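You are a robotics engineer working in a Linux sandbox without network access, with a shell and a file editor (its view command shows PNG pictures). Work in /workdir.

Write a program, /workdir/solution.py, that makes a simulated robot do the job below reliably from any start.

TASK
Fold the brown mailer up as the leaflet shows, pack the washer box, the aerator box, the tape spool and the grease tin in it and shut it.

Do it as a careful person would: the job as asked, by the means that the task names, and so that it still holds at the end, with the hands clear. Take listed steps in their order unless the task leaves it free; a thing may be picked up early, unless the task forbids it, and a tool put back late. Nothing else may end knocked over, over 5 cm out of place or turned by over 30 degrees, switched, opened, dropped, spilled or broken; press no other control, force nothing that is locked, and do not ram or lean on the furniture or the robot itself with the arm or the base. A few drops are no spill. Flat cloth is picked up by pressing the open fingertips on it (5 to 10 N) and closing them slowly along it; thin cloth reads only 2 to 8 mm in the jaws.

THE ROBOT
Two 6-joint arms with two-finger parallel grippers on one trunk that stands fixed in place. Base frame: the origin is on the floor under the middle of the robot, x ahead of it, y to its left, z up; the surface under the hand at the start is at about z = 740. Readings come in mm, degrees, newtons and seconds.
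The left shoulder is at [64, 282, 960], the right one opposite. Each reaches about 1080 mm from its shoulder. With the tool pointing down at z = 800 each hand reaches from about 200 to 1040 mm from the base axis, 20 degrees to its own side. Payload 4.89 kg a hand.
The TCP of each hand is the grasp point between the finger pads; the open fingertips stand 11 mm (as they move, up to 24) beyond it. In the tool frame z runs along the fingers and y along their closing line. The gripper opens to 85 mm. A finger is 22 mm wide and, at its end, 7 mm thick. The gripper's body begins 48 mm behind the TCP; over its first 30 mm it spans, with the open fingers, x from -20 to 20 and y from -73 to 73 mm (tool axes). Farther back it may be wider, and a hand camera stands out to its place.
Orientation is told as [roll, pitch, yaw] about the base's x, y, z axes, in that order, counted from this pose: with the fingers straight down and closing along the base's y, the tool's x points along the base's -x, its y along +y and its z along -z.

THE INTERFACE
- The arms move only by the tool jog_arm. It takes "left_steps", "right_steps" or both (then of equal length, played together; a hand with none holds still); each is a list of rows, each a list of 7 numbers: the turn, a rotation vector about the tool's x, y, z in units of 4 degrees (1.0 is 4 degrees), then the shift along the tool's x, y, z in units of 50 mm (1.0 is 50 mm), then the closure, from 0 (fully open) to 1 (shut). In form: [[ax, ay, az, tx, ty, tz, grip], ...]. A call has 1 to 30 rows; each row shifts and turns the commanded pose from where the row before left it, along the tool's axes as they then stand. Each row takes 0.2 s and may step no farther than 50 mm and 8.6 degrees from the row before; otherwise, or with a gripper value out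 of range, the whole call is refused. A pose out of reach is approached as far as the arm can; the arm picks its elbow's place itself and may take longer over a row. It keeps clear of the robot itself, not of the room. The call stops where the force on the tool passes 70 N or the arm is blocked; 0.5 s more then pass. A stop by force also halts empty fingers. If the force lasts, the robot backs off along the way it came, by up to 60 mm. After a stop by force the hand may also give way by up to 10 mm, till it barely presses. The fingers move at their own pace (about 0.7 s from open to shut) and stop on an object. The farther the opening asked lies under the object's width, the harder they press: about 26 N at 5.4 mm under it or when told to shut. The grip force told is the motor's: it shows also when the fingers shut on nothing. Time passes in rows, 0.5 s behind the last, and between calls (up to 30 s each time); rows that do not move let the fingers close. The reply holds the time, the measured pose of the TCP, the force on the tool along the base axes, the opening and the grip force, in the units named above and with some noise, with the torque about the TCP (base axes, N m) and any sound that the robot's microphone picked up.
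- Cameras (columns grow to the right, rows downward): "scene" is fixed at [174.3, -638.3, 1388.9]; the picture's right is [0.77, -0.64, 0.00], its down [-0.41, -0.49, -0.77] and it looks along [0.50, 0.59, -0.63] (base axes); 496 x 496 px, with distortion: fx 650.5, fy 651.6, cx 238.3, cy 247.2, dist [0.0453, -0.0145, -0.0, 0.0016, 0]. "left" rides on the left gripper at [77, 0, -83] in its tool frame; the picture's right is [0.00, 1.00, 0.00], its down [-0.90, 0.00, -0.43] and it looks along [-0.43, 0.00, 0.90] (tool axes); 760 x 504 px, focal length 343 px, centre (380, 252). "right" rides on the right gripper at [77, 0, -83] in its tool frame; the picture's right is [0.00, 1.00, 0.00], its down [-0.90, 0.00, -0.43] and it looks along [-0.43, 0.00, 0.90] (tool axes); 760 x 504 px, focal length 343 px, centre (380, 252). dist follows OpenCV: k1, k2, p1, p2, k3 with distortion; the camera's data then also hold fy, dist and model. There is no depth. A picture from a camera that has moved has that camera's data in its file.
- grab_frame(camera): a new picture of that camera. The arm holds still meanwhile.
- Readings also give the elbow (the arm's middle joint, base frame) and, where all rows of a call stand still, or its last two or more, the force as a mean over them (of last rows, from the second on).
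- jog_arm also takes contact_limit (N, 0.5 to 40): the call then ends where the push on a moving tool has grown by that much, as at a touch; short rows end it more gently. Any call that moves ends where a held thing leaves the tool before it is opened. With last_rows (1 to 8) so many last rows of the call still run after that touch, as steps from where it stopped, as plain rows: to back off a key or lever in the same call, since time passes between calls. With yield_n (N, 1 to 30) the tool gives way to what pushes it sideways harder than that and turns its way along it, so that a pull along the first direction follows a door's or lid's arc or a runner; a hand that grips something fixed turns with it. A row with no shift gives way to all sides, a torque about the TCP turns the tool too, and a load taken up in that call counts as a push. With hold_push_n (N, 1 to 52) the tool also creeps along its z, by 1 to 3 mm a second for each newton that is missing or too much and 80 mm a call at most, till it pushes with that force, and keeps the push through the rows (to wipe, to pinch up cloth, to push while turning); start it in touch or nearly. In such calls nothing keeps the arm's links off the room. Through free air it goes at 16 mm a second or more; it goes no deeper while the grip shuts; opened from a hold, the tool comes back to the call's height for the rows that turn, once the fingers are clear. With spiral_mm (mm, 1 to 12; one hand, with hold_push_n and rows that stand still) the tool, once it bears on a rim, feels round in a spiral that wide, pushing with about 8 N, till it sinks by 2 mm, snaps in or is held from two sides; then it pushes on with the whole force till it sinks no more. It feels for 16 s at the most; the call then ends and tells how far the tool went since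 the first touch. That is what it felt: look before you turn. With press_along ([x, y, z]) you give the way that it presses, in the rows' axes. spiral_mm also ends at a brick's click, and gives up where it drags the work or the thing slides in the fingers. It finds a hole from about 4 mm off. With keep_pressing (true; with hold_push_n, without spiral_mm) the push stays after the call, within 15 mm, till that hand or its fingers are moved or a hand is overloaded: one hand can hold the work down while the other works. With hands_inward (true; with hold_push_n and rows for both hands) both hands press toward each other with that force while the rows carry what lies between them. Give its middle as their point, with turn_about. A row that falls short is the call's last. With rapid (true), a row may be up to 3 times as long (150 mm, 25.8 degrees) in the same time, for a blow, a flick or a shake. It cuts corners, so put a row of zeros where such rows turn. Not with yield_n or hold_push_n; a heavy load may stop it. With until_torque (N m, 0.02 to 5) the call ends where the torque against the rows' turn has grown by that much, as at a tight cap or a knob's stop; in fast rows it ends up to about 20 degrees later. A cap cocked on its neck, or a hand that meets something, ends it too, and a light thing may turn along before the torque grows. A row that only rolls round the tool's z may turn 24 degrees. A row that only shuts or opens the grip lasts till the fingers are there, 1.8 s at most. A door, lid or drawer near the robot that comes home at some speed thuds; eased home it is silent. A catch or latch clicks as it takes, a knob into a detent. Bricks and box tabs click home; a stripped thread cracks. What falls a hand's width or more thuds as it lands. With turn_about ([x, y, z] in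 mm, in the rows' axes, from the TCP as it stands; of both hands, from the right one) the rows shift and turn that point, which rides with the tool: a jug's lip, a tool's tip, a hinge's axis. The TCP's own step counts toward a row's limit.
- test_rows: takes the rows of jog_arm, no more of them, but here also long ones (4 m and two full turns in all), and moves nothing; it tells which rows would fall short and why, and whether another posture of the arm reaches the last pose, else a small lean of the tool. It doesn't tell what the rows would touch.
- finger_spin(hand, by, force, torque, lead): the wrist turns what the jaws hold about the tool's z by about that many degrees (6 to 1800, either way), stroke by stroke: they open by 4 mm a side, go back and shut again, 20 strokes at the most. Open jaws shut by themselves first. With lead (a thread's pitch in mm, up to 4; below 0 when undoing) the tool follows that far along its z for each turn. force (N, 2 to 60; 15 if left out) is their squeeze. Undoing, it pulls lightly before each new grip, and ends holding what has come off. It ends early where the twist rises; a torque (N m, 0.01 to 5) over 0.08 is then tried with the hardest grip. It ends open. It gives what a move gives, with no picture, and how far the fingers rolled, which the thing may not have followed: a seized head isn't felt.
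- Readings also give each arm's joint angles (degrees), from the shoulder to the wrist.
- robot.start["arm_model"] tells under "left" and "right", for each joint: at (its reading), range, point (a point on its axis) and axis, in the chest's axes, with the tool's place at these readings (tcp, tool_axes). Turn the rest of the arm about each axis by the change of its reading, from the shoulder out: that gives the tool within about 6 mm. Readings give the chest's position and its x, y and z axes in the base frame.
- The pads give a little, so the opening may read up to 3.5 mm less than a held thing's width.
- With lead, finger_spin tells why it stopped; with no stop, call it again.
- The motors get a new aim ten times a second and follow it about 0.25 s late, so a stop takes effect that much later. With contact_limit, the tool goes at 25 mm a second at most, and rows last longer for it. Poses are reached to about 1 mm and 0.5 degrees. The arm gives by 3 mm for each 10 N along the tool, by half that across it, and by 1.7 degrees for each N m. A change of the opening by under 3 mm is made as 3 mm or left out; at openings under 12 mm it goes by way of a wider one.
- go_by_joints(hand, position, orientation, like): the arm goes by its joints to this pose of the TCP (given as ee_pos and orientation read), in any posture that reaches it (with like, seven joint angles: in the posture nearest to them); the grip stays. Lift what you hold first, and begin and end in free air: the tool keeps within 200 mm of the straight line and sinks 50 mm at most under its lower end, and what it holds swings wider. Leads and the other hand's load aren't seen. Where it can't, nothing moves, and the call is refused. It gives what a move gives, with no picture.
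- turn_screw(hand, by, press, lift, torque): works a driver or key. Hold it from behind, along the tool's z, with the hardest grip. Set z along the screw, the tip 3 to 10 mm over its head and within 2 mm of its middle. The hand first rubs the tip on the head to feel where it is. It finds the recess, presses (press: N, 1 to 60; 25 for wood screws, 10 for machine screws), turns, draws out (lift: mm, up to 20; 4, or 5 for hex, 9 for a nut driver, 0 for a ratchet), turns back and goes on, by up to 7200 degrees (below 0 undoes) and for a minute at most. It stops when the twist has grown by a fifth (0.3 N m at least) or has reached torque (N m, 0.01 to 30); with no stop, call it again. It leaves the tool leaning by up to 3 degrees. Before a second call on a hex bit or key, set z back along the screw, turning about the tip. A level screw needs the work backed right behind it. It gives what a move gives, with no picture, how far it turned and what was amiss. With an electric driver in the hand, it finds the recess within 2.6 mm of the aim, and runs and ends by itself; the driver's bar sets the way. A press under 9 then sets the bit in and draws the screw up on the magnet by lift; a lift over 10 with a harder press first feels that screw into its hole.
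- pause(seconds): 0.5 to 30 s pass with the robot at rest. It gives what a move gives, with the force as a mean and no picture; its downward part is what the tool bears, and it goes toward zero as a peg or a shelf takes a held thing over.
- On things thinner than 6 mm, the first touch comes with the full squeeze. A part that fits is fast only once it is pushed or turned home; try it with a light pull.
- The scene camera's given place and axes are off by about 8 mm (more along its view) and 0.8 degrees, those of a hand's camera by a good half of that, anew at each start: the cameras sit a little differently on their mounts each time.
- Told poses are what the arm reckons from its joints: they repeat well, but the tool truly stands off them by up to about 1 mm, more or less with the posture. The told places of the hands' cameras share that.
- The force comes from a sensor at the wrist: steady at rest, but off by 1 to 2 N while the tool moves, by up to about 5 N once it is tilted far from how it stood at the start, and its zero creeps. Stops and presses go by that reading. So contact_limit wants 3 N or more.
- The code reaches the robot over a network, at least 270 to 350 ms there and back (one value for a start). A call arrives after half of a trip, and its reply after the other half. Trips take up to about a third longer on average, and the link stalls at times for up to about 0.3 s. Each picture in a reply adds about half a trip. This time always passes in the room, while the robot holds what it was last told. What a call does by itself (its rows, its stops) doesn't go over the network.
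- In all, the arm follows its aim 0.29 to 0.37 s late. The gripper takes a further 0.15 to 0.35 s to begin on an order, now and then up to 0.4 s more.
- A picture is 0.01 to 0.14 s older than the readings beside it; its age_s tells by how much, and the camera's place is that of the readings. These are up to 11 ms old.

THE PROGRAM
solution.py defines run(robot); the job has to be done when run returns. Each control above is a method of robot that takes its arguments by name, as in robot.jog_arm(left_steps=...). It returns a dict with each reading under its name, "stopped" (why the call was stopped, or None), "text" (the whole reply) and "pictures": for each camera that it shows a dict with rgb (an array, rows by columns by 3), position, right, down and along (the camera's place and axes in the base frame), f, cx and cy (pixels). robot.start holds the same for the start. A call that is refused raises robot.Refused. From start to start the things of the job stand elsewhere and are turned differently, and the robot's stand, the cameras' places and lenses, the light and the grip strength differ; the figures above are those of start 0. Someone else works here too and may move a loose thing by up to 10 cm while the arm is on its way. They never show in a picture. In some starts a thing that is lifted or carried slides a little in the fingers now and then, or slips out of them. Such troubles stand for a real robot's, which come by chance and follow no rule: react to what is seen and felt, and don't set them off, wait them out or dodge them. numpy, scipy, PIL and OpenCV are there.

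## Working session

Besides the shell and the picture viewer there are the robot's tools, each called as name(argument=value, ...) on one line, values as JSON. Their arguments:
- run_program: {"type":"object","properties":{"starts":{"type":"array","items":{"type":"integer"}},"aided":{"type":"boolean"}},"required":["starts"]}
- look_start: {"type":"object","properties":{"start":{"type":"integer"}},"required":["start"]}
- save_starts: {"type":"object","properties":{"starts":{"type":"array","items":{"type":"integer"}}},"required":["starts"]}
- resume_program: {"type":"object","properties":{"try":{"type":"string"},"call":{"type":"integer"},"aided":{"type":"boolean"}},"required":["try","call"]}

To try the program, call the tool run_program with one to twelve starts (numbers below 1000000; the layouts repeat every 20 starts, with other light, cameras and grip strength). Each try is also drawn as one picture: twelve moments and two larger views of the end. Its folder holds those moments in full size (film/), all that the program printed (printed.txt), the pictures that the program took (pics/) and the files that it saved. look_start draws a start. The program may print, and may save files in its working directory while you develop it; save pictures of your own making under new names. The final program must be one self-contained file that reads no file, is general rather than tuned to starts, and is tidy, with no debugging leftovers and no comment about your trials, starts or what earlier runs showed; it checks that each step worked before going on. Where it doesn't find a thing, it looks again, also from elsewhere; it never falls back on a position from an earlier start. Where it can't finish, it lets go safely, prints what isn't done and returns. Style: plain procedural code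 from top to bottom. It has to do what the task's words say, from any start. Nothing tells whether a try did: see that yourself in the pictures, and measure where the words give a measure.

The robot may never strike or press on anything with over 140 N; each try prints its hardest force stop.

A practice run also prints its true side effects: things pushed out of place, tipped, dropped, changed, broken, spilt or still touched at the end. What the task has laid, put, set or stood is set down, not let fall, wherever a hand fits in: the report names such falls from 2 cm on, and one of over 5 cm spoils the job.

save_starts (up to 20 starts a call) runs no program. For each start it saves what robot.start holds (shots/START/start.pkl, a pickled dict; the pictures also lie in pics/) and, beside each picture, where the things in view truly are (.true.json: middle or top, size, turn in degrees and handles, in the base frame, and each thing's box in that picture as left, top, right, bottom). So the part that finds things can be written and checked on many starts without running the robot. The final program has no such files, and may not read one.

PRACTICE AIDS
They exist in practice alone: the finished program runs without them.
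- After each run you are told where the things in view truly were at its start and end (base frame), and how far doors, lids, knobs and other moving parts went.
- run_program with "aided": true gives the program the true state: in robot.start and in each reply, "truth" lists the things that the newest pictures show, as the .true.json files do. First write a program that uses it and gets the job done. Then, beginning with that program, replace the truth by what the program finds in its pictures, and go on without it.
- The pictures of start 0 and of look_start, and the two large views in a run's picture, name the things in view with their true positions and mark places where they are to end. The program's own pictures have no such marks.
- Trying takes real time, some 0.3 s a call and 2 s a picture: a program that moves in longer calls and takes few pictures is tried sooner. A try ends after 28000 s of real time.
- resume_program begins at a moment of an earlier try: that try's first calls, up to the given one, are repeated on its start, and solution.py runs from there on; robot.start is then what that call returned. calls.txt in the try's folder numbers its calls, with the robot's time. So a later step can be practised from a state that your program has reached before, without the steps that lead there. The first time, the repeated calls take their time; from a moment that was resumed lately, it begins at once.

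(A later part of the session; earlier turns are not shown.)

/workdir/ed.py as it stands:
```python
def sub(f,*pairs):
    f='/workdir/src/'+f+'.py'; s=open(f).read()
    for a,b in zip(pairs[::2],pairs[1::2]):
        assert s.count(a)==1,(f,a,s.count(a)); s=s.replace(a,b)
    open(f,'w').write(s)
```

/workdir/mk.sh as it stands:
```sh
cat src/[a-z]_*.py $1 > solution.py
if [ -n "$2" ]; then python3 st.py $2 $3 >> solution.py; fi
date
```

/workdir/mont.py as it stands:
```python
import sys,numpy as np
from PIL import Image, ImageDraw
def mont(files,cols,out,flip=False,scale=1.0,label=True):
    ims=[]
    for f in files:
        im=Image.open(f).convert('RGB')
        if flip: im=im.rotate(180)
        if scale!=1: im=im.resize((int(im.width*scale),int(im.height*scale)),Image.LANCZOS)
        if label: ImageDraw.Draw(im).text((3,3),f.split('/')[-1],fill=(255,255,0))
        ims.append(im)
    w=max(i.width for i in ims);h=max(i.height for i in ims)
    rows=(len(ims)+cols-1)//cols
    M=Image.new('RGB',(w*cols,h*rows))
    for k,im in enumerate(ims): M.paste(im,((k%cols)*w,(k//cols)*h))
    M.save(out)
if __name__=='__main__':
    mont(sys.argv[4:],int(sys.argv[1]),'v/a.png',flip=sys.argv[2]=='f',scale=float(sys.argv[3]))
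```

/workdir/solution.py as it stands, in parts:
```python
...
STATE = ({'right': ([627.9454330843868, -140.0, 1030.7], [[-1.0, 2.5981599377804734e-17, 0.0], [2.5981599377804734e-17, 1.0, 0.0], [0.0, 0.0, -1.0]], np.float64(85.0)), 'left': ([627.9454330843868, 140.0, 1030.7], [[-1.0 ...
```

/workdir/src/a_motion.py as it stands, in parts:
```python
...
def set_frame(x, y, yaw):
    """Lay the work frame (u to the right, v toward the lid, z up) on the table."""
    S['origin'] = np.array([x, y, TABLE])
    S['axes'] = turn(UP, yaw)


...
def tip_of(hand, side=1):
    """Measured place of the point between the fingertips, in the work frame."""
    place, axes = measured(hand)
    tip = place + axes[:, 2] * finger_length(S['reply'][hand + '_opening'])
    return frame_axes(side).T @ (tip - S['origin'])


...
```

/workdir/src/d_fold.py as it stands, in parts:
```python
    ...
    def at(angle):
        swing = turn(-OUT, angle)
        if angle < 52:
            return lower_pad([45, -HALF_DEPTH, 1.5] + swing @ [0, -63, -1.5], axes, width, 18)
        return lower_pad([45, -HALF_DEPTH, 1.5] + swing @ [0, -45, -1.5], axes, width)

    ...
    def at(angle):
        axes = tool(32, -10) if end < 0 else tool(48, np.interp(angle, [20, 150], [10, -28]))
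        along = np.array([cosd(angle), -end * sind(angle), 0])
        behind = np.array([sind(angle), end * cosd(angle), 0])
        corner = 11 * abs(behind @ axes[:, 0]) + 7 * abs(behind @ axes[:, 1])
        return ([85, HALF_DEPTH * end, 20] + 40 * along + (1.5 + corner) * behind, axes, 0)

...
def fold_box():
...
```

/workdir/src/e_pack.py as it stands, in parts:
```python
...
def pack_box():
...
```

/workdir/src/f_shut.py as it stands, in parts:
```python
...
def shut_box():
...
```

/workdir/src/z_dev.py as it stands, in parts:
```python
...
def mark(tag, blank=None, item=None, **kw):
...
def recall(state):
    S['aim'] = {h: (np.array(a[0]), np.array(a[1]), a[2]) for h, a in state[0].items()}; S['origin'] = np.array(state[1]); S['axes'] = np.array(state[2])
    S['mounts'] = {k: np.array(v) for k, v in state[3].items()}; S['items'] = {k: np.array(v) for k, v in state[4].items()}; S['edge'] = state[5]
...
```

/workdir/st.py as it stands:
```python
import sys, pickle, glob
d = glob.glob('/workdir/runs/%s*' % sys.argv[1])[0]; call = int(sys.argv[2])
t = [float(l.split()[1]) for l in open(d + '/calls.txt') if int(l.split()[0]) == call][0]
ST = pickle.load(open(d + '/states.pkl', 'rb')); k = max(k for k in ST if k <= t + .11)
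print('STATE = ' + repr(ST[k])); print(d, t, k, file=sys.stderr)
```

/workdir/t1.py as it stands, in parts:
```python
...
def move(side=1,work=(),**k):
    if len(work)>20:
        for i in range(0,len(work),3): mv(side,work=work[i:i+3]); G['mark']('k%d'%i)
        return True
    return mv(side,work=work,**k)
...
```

```bash
cd /workdir && cat runs/035_start42/log.txt
```

```text
250 every row is in reach
270 every row is in reach
290 every row is in reach
310 every row is in reach
182.9 tilted   lF[-0 1 2]e2 FW=-3 | 0 1 y0.6 t8
184.9 under    rF[1 1 -2]e1  | 0 -0 y0.6 t9
188.0 held     lF[0 -3 20]e7 rF[1 1 -2]e1 BW=6 FW=-1 LBE=3 LFE=4 LOW=4 L=5 | -2 1 y0.6 t4
189.6 k0       lF[1 -2 19]e7 rF[1 0 -2]e1 BW=14 LBE=6 LFE=7 LOW=7 L=11 | -2 1 y0.6 t7
191.2 k3       lF[-0 -3 21]e7 rF[1 1 -2]e1 BW=31 LBE=2 LFE=5 LOW=5 L=17 | -2 1 y0.6 t5
192.7 k6       lF[-0 -2 20]e7 rF[0 0 -2]e1 LBE=-1 L=15 | -2 1 y0.6 t4
194.2 k9       lF[1 -3 20]e7 rF[1 1 -2]e1 BW=71 LBE=-3 | -2 1 y0.6 t3
195.8 k12      lF[1 -2 20]e7 BW=90 LBE=-1 LFE=1 LOW=0 L=12 | -1 1 y0.6 t0
197.3 k15      lF[0 -3 21]e7 L=11 | -1 1 y0.6 t0
198.8 k18      lF[-0 -3 21]e7 BW=132 L=6 | -1 1 y0.6 t0
200.4 k21      lF[0 -2 20]e7 rF[2 1 9]e4 BW=139 LBE=-4 RBE=-4 | -1 1 y0.6 t0
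201.9 k24      lF[-0 -2 20]e7 rF[1 8 18]e9 BW=144 LBE=-12 RBE=-12 | -1 1 y0.6 t0
201.9 over     lF[-0 -2 20]e7 rF[1 8 18]e9  | -1 1 y0.6 t0
210.8 waited   lF[0 -2 20]e7 rF[1 3 11]e5 BW=149 LBE=-30 RBE=-30 | -1 1 y0.6 t0
215.7 free     lF[-2 -1 19]e7 BW=88 LBE=-13 | -1 1 y0.6 t0
219.6 refit 1.00 by [-0.7  0.5  0.7]  (597 -0 -89) err -1 -0 0.2
True
```

```bash
cd /workdir && python3 - <<'EOF'
from ed import sub
sub('c_place', '''        right, left = ([at(c, route[0], 7, 8), (*at(c, route[0], 7, -1), 5), (*at(c, route[0], 0.3, -1), 4)] for c in corners)
        move(work=right, hold=left)
        run = np.r_[0, np.cumsum(np.linalg.norm(np.diff(route, axis=0) * [1, 1, 2.9], axis=1))]
        count = int(run[-1] / 14) + 5
        ease = np.cumsum([min(k + 1, count - k, 5) for k in range(count)])
        poses = np.column_stack([np.interp(ease / ease[-1] * run[-1], run, column) for column in route.T])
        right, left = ([at(c, pose, 0.3, -1) for pose in poses] for c in corners)
        done = move(work=right, hold=left); mark('slid')
        if done:
            right, left = ([at(c, route[-1], 4, 0), at(c, route[-1], 6, 70)] for c in corners)
            move(work=right, hold=left)
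''','''        right, left = ([at(c, route[0], 7, 8), (*at(c, route[0], 7, -2.5), 5), (*at(c, route[0], 0.3, -2.5), 4)] for c in corners)
        move(work=right, hold=left)
        run = np.r_[0, np.cumsum(np.linalg.norm(np.diff(route, axis=0) * [1, 1, 2.9], axis=1))]
        poses = np.column_stack([np.interp(np.linspace(0, run[-1], int(run[-1] / 4.5) + 2), run, column) for column in route.T])
        right, left = ([at(c, pose, 0.3, -2.5) for pose in poses] for c in corners)
        first = 0
        # A tab that comes back over the table's edge can catch on it: go back a little and lead it over again.
        for _ in range(6):
            done = move(work=right[first:], hold=left[first:], contact_limit=16); mark('slid')
            now = np.argmin([np.linalg.norm(a[0] - tip_of('right')) + np.linalg.norm(b[0] - tip_of('left')) for a, b in zip(right, left)])
            if done:
                break
            first = max(0, now - 2)
        right, left = ([at(c, poses[now], 4, 0), at(c, poses[now], 6, 70)] for c in corners)
        move(work=right, hold=left)
''', "            done = move(work=right[first:], hold=left[first:], contact_limit=16); mark('slid')\n            now = np.argmin([np.linalg.norm(a[0] - tip_of('right')) + np.linalg.norm(b[0] - tip_of('left')) for a, b in zip(right, left)])\n            if done:\n                break\n            first = max(0, now - 2)\n",
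"            done = move(work=right[max(0, now - 2):], hold=left[max(0, now - 2):], contact_limit=16); mark('slid')\n            now = np.argmin([np.linalg.norm(a[0] - tip_of('right')) + np.linalg.norm(b[0] - tip_of('left')) for a, b in zip(right, left)])\n            if done:\n                break\n", "        first = 0\n", "        now = 0\n")
EOF
cat > r8.py <<'EOF'
def main():
    recall(STATE); set_frame(597.2, -0.7, -89.55)
    fold_box(); pack_box(); shut_box(); mark('end')
EOF
sh mk.sh r8.py 029_start42 93
```

```text
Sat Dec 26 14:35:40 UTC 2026/workdir/runs/029_start42 177.3 176.5
```

resume_program(try="029_start42", call=93, aided=true)

```text
start 42: the program ran to its end; ended at 828 s after 250 calls; force stops 0; side effects: none; picture: runs/036_start42/film.png
truly, at the start (base frame, mm): brown mailer middle [721.0, 132.0, 741.0], turned -14.0 degrees; washer box middle [584.0, 259.0, 749.0], turned 75.0 degrees; brown mailer inside top [722.0, 136.0, 743.0], turned -14.0 degrees; aerator box middle [617.0, -89.0, 749.0], turned -120.0 degrees; tape spool middle [929.0, 355.0, 748.0], turned 174.0 degrees; grease tin middle [664.0, -362.0, 748.0], turned -175.0 degrees; brown mailer left lid wing middle [665.0, 325.0, 741.0], turned to 0.0 degrees (shut 90.0, open 0.0); brown mailer tuck flap middle [783.0, 381.0, 741.0], turned to -0.0 degrees (shut 90.0, open 0.0); brown mailer left back ear middle [635.0, 242.0, 741.0], turned to 0.0 degrees (shut 90.0, open 0.0); brown mailer lid middle [763.0, 301.0, 741.0], turned to -0.0 degrees (shut 90.0, open 0.0); brown mailer left front ear middle [593.0, 74.0, 741.0], turned to -0.0 degrees (shut 90.0, open 0.0); brown mailer front wall middle [700.0, 47.0, 741.0], turned to 0.0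 degrees (shut 90.0, open 0.0); brown mailer back wall middle [742.0, 217.0, 741.0], turned to -0.0 degrees (shut 90.0, open 0.0); brown mailer left wall top middle [570.0, 169.0, 741.0], turned to -0.0 degrees (shut 90.0, open 0.0); brown mailer left inner wall middle [537.0, 177.0, 741.0], turned to -0.0 degrees (shut 90.0, open 0.0); brown mailer left outer wall middle [604.0, 161.0, 741.0], turned to -0.0 degrees (shut 90.0, open 0.0)
truly, at the end (base frame, mm): brown mailer middle [606.0, 4.0, 741.0], turned -115.0 degrees; washer box middle [645.0, 27.0, 752.0], turned 64.0 degrees; grease tin middle [604.0, 49.0, 751.0], turned 166.0 degrees; brown mailer right wall top middle [570.0, -73.0, 804.0], turned to 90.7 degrees (shut 90.0, open 0.0); brown mailer left wall top middle [642.0, 81.0, 804.0], turned to 92.6 degrees (shut 90.0, open 0.0); brown mailer right outer wall middle [568.0, -76.0, 773.0], turned to 89.6 degrees (shut 90.0, open 0.0); brown mailer right lid wing middle [575.0, -65.0, 779.0], turned to 95.3 degrees (shut 90.0, open 0.0); brown mailer left outer wall middle [643.0, 84.0, 773.0], turned to 89.6 degrees (shut 90.0, open 0.0); brown mailer left inner wall middle [640.0, 77.0, 773.0], turned to 86.7 degrees (shut 90.0, open 0.0); brown mailer left lid wing middle [638.0, 71.0, 779.0], turned to 95.4 degrees (shut 90.0, open 0.0)
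truly, parts that move: brown mailer left lid wing turns from 90 (shut) to 0 (open) degrees: 0 at the start, 0 to 163.6 on the way, 95.4 at the end; brown mailer tuck flap turns from 90 (shut) to 0 (open) degrees: -0 at the start, -0.5 to 120.7 on the way, 88.3 at the end; brown mailer left back ear turns from 90 (shut) to 0 (open) degrees: 0 at the start, -29.3 to 146.1 on the way, 89.5 at the end; brown mailer lid turns from 90 (shut) to 0 (open) degrees: -0 at the start, -2 to 91.3 on the way, 91.3 at the end; brown mailer left front ear turns from 90 (shut) to 0 (open) degrees: -0 at the start, -0 to 153.1 on the way, 89.5 at the end; brown mailer front wall turns from 90 (shut) to 0 (open) degrees: 0 at the start, -3.5 to 126.6 on the way, 89.3 at the end; brown mailer back wall turns from 90 (shut) to 0 (open) degrees: -0 at the start, -0.5 to 148.6 on the way, 91.1 at the end; brown mailer left wall top turns from 90 (shut) to 0 (open) degrees: -0 at the start, -0 to 99.5 on the way, 92.6 at the end
TROUBLE the mailer does not look as it should
```

```bash
cd /workdir && cat runs/036_start42/log.txt
```

```text
181.5 tilted   FW=-4 | 0 1 y-0.4 t7
183.4 under    rF[1 0 -2]e1  | -1 1 y0.6 t8
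186.6 held     lF[1 0 19]e7 BW=6 FW=-1 LBE=4 LFE=4 LOW=4 L=4 | -2 1 y1.6 t4
193.3 over     lF[1 0 19]e7 rF[-0 6 19]e8 BW=144 LBE=-13 LFE=1 LOW=0 RBE=-13 | -2 -0 y0.6 t0
202.2 waited   lF[1 -0 19]e7 rF[1 3 11]e5 BW=149 LBE=-29 RBE=-29 | -2 -0 y0.6 t0
207.9 free     lF[-2 -2 20]e7 BW=88 LBE=-13 | -2 -0 y0.6 t0
211.9 refit 1.00 by [-2.2  0.7  0.7]  (595 0 -89) err -2 -1 0.2
219.0 ready    lF[2 -4 14]e6 BW=82 | -1 2 y-0.2 t0
220.3 under    lF[2 -4 14]e6  | -1 2 y-0.2 t0
225.9 over     lF[0 2 13]e6 rF[0 -1 3]e3 FW=126 RBE=-13 | -1 6 y0.8 t0
234.8 waited   lF[0 2 13]e6 rF[0 -1 3]e3  | -1 6 y0.8 t0
239.3 free     FW=74 | -1 4 y1.8 t0
244.1 refit 1.00 by [2.6 0.4 1.4]  (598 0 -87) err -1 -1 -0.4
252.6 astride   | -0 1 y0.4 t0
254.1 pinched 2.7 lF[-0 1 2]e3 FW=78 | -1 -2 y0.4 t0
256.7 carried  lF[-2 0 10]e5  | -0 -0 y0.0 t0
260.7 refit 1.00 by [-2.  -0.1 -0.2]  (608 -0 -90) err -2 -0 -0.2
267.2 ready    lF[-1 -1 11]e5  | -0 2 y0.2 t0
271.3 over     lF[-1 -1 11]e5 RBE=148 | -0 2 y0.2 t0
278.4 free     lF[-2 -1 10]e5 BW=81 RBE=86 | -0 2 y0.2 t0
280.6 ready    lF[-1 -1 11]e5  | -0 2 y0.2 t0
284.7 over     lF[-1 0 9]e5 RFE=146 | -0 2 y0.2 t0
291.7 free     lF[-1 0 9]e5 RFE=85 | -0 2 y0.2 t0
299.9 refit 1.00 by [-0.3  0.   0.2]  (608 -0 -90) err -2 -0 0.0
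305.8 astride   | -0 -2 y-0.0 t0
307.6 pinched 3.1 lF[0 4 0]e1 rF[0 -2 0]e2  | -1 -0 y1.0 t0
313.9 left      | -0 1 y-0.0 t0
317.8 ready    rF[0 -2 8]e5  | -1 2 y-0.0 t0
321.9 over     lF[-1 0 2]e3 rF[1 -0 8]e5 BW=83 LBE=146 | -0 2 y-0.0 t0
328.9 free     lF[-0 1 2]e3 rF[1 -0 7]e5 LBE=85 | -0 2 y-0.0 t0
331.0 ready    rF[1 -1 8]e5  | -0 2 y-0.0 t0
335.1 over     lF[-1 1 1]e2 rF[1 0 8]e5 LFE=153 | -0 3 y-0.0 t0
342.1 free     rF[2 -0 8]e5 LFE=89 | -0 3 y-0.0 t0
350.4 refit 1.00 by [ 1.3  1.2 -0.1]  (609 1 -90) err -2 1 -0.1
353.1 lifted   lF[-0 0 3]e2 BW=79 FW=85 | -1 6 y0.1 t24
355.0 under     | -1 6 y0.1 t24
357.3 down     lF[-1 0 2]e3 rF[1 -1 9]e5 FW=78 LIW=4 LOW=9 LWT=5 | -1 3 y0.1 t0
360.5 up       lF[-2 1 3]e3 rF[1 -1 8]e5 LBE=88 LOW=87 | -1 3 y0.1 t0
367.5 free     lF[0 1 3]e3 rF[3 -0 8]e5 LIW=1 LWT=1 | -1 3 y0.1 t0
383.2 astride  LBE=85 LOW=46 | -1 2 y0.1 t0
385.0 pinched 3.1 lF[-0 3 1]e1  | -1 -0 y0.1 t0
390.9 left      | -1 -2 y0.1 t0
394.6 lifted   BW=77 FW=85 | 0 3 y0.1 t23
396.3 under     | 0 3 y0.1 t23
398.6 down     lF[-2 -2 12]e6 rF[2 1 -1]e2 FW=79 RIW=4 ROW=8 RWT=5 | -1 -1 y0.1 t0
401.8 up       lF[-1 -1 11]e6 rF[2 1 -2]e2 RBE=88 RFE=88 ROW=85 | -1 -0 y1.1 t0
408.8 free     lF[-3 -1 11]e5 RFE=85 RIW=1 RWT=1 | -1 -0 y0.1 t0
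423.9 nudged   lF[-0 -1 11]e5 BW=92 LBE=88 L=9 | -1 -0 y0.1 t1
426.6 free     lF[-2 -0 10]e5 BW=89 LBE=85 L=4 | 0 -0 y0.1 t0
431.9 up       lF[-1 -1 11]e5 rF[2 1 -1]e2 ROW=77 | 0 -0 y0.1 t0
433.9 open     lF[-1 0 10]e5 rF[2 1 -1]e1 RFE=88 ROW=84 RWT=3 | 0 -0 y0.1 t0
435.6 60       lF[1 1 11]e5 rF[4 1 1]e3 FW=89 RBE=90 RFE=90 RIW=12 ROW=90 RWT=20 | -1 -0 y0.1 t0
437.8 20       lF[0 1 10]e5 RIW=10 RWT=85 | -1 -0 y0.1 t0
439.4 0        lF[2 1 10]e5 rF[1 0 2]e3 RIW=19 RWT=100 | -1 -0 y0.1 t0
440.8 down     lF[0 1 10]e5 rF[-0 -0 2]e2 RIW=30 | -1 -0 y0.1 t0
443.4 closing  lF[1 1 11]e5 rF[-2 1 1]e2 RIW=52 | -1 -0 y0.1 t0
445.3 deep     lF[0 1 10]e5 rF[-3 -0 4]e3 RIW=61 | -1 -0 y0.1 t0
447.8 18       lF[5 1 9]e6 rF[-9 -2 4]e4 RIW=89 RWT=80 | 2 -0 y0.1 t0
449.9 shut 9.2 lF[3 1 10]e5 rF[1 1 4]e3 RIW=108 RWT=72 | 1 -0 y0.1 t0
452.1 open     lF[2 0 10]e5 rF[0 0 0]e4 RIW=100 RWT=79 | 1 -0 y0.1 t0
453.4 free     lF[2 1 9]e5  | 1 -1 y0.1 t0
457.9 pressed 65.2 lF[2 1 8]e5 rF[1 -4 18]e8 RIW=89 RWT=92 | 0 -1 y0.1 t0 NOTE heard: click, click
459.1 free     lF[1 -0 10]e5  | 0 -1 y0.1 t0
464.8 astride   | 0 -2 y0.1 t0
466.5 pinched 3.1 lF[-0 3 -0]e1 rF[1 -3 1]e1  | -1 -0 y1.1 t0
471.9 left      | -1 2 y0.1 t0
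477.2 up       lF[-1 1 3]e2 rF[1 -2 11]e6 LOW=78 | -1 2 y0.1 t0
478.9 open     lF[-1 1 2]e2 rF[1 -1 11]e6 LOW=85 | -1 2 y0.1 t0
480.7 60       lF[-2 1 5]e2 rF[-0 -1 11]e6 LBE=90 LIW=13 LOW=90 LWT=23 | -1 2 y0.1 t0
483.0 20       lF[-1 0 2]e3 rF[-0 -1 11]e6 LIW=9 LWT=85 | -1 2 y0.1 t0
484.5 0        lF[0 1 2]e3 rF[-1 -1 11]e6 LIW=18 LWT=100 | -1 2 y0.1 t0
485.8 down     lF[0 0 2]e2 rF[1 -1 11]e6 LIW=29 | -1 2 y0.1 t0
489.7 closing  lF[3 -1 1]e0 rF[0 0 11]e5 LIW=52 | -1 2 y0.1 t0
491.7 deep     lF[3 -0 5]e1 rF[0 1 11]e5 LIW=62 | -1 2 y0.1 t0
494.2 18       lF[6 -3 5]e2 rF[-4 1 11]e6 LIW=92 LWT=78 | -2 2 y0.1 t0
495.8 shut 9.2 lF[-2 0 6]e2 rF[-1 1 10]e5 LIW=109 LWT=71 | -1 2 y0.1 t0
497.7 open     rF[-0 1 11]e5 LIW=100 LWT=79 | -1 2 y0.1 t0
499.1 free     rF[-1 1 9]e5  | -1 2 y0.1 t0
503.6 pressed 64.5 lF[2 -2 16]e8 rF[-1 2 10]e5 LIW=88 LWT=92 | -1 2 y0.1 t0 NOTE heard: click, click
504.7 free     rF[-1 1 9]e5 LIW=86 | -1 2 y0.1 t0
512.2 left      | -1 2 y0.1 t0
521.8 refit 1.00 by [-0.5  0.6  0.1]  (609 2 -90) err -2 -0 -0.0
525.1 saw 0.5 wash (680 440 89) err -1 1 -0.6
533.6 gripped 58.1  | -0 2 y0.0 t0
538.9 over      | -0 2 y0.0 t0
542.2 down      | -0 2 y0.0 t0
543.7 let go    | -0 2 y0.0 t0
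547.4 out       | -0 2 y0.0 t0
554.9 refit 1.00 by [ 0.7  0.1 -0.1]  (610 2 -90) err -1 -0 -0.2
554.9 washer box area 324  | -0 1 y0.2 t0
558.5 saw 0.3 aera (709 -411 90) err -2 -0 0.3
565.5 gripped 42.5  | -0 1 y0.2 t0
568.7 missed    | -0 1 y0.2 t0
570.6 saw 0.2 aera (677 -484 88) err -1 0 -0.3
573.4 saw 0.3 aera (677 -484 88) err -1 -0 0.1
581.1 gripped 50.0 rF[0 1 2]e1  | -0 1 y0.2 t0
586.8 over      | -0 1 y0.2 t0
590.1 down      | -0 1 y0.2 t0
592.0 let go    | -0 1 y0.2 t0
595.6 out       | -0 1 y0.2 t0
603.0 refit 1.00 by [-0.4 -0.6  0.1]  (609 1 -90) err -2 -1 -0.1
603.0 aerator box area 316  | -1 2 y0.1 t0
606.2 saw 0.4 tape (605 439 6) err -1 0 0.0
614.6 gripped 49.6  | -1 2 y0.1 t0
620.4 over      | -1 2 y0.1 t0
623.7 down      | -1 2 y0.1 t0
625.8 let go    | -1 2 y0.1 t0
629.7 out       | -1 2 y0.1 t0
637.1 refit 1.00 by [0.4 0.8 0. ]  (610 2 -90) err -1 0 -0.1
637.1 tape spool area 868  | 0 1 y0.1 t0
640.1 saw 1.3 grea (604 -411 15) err -3 -0 0.0
648.0 gripped 41.5  | 0 1 y0.1 t0
653.3 over      | 0 1 y0.1 t0
656.5 down      | 0 1 y0.1 t0
658.1 let go    | 0 1 y0.1 t0
662.1 out       | 0 1 y0.1 t0
669.5 refit 1.00 by [-0.6 -0.8 -0.1]  (609 1 -90) err -2 -1 -0.2
669.5 grease tin area 564  | -1 2 y0.2 t0
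677.1 refit 1.00 by [0.3 0.1 0.1]  (609 2 -90) err -2 -0 -0.1
677.1 washer box area 388  | -0 2 y0.1 t0
677.1 aerator box area 296  | -0 2 y0.1 t0
677.1 tape spool area 868  | -0 2 y0.1 t0
677.1 grease tin area 612  | -0 2 y0.1 t0
687.4 steady 2.7 lF[-1 -2 9]e6  | -0 -0 y0.1 t0
690.9 ready    lF[-0 -2 9]e5 rF[2 0 -1]e1  | -0 -0 y0.1 t0
695.9 over     lF[-1 -1 9]e5 L=-2 RLW=163 | -0 -0 y0.1 t0
705.7 free     lF[-1 -1 9]e5  | -0 -0 y0.1 t0
718.6 left     RLW=95 | -0 -1 y0.1 t0
726.4 steady 2.7 rF[0 -1 8]e4  | -0 -0 y0.1 t0
730.1 swivelled rF[1 -0 7]e4  | -1 -1 y0.1 t0
736.7 astride  lF[0 1 5]e2 rF[2 -1 10]e4  | -1 -1 y0.1 t0
738.2 pinched 2.7 lF[0 1 5]e2 rF[2 -0 8]e4  | -1 -1 y0.1 t0
742.8 over     lF[3 -1 5]e2 rF[-2 1 7]e4 L=2 TF=113 | -2 0 y0.1 t1
745.0 back     lF[1 1 5]e2 rF[-1 2 7]e4 TF=70 | -2 0 y0.1 t0
748.0 free     lF[1 1 5]e3 rF[2 2 8]e4  | -2 0 y0.1 t0
751.2 ready    lF[0 1 3]e3 rF[-0 1 7]e4  | -2 0 y0.1 t0
756.1 over     lF[-1 -1 2]e3 rF[2 1 7]e4 LLW=164 L=-2 TF=60 | -2 0 y0.1 t0
765.8 free     rF[2 1 7]e4  | -2 0 y0.1 t0
778.5 rim      lF[1 1 10]e3 rF[-0 -0 7]e4 LLW=95 | -2 0 y0.1 t0
784.3 left     lF[2 0 10]e3 L=2 | -0 -0 y0.1 t0
787.7 ready    lF[1 -0 10]e3  | -0 -0 y0.1 t0
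790.0 30       lF[1 1 10]e3 rF[1 2 2]e1 L=26 | -0 -0 y0.1 t0
793.2 42       lF[1 1 10]e3 rF[-0 -1 3]e2 L=37 TF=121 | -0 -3 y-0.9 t0
795.3 58       lF[0 1 10]e3 rF[0 -1 3]e1 L=53 | -0 -3 y-0.9 t0
797.3 66       lF[1 1 10]e3 rF[-0 -1 4]e1 L=64 | -0 -3 y-0.9 t0
799.6 67       lF[1 0 10]e3 rF[0 2 2]e1 TF=105 | -1 -4 y-0.9 t0
803.7 home     lF[1 1 5]e3 rF[1 0 5]e2 L=91 TF=88 | -1 -4 y-0.9 t0
815.1 free     lF[1 1 5]e3  | -1 -4 y-0.9 t0
823.7 looked   lF[0 0 -0]e4 BW=91 | -1 -4 y-0.9 t0
TROUBLE the mailer does not look as it should
```

View /workdir/runs/036_start42/film.png

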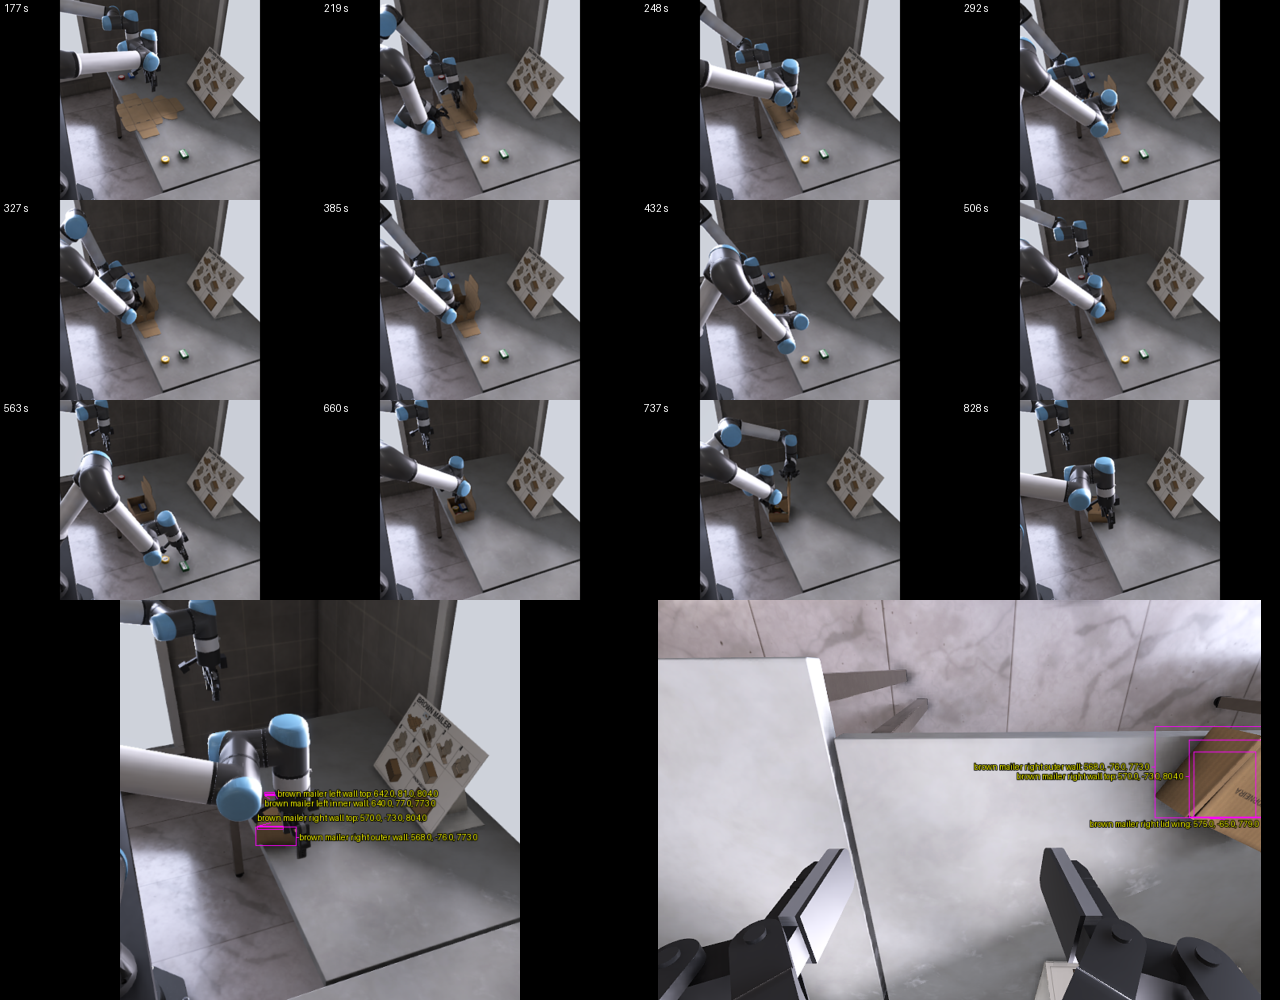

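```bash
cd /workdir && ls runs/036_start42/pics | grep png | tr '\n' ' '; python3 mont.py 3 n 0.66 $(ls runs/036_start42/pics/*.png | tail -3) $(ls runs/036_start42/pics/*.png | tail -4 | head -1) $(ls runs/036_start42/pics/*.png | head -7 | tail -5)
```

```text
119_left.png 129_right.png 138_right.png 146_right.png 160_right.png 180_left.png 191_left.png 209_right.png 259_right.png 262_left.png 276_left.png 279_right.png 288_right.png 290_right.png 304_right.png 307_left.png 321_left.png 324_right.png 338_right.png 341_right.png 353_right.png 375_left.png 395_right.png 
```

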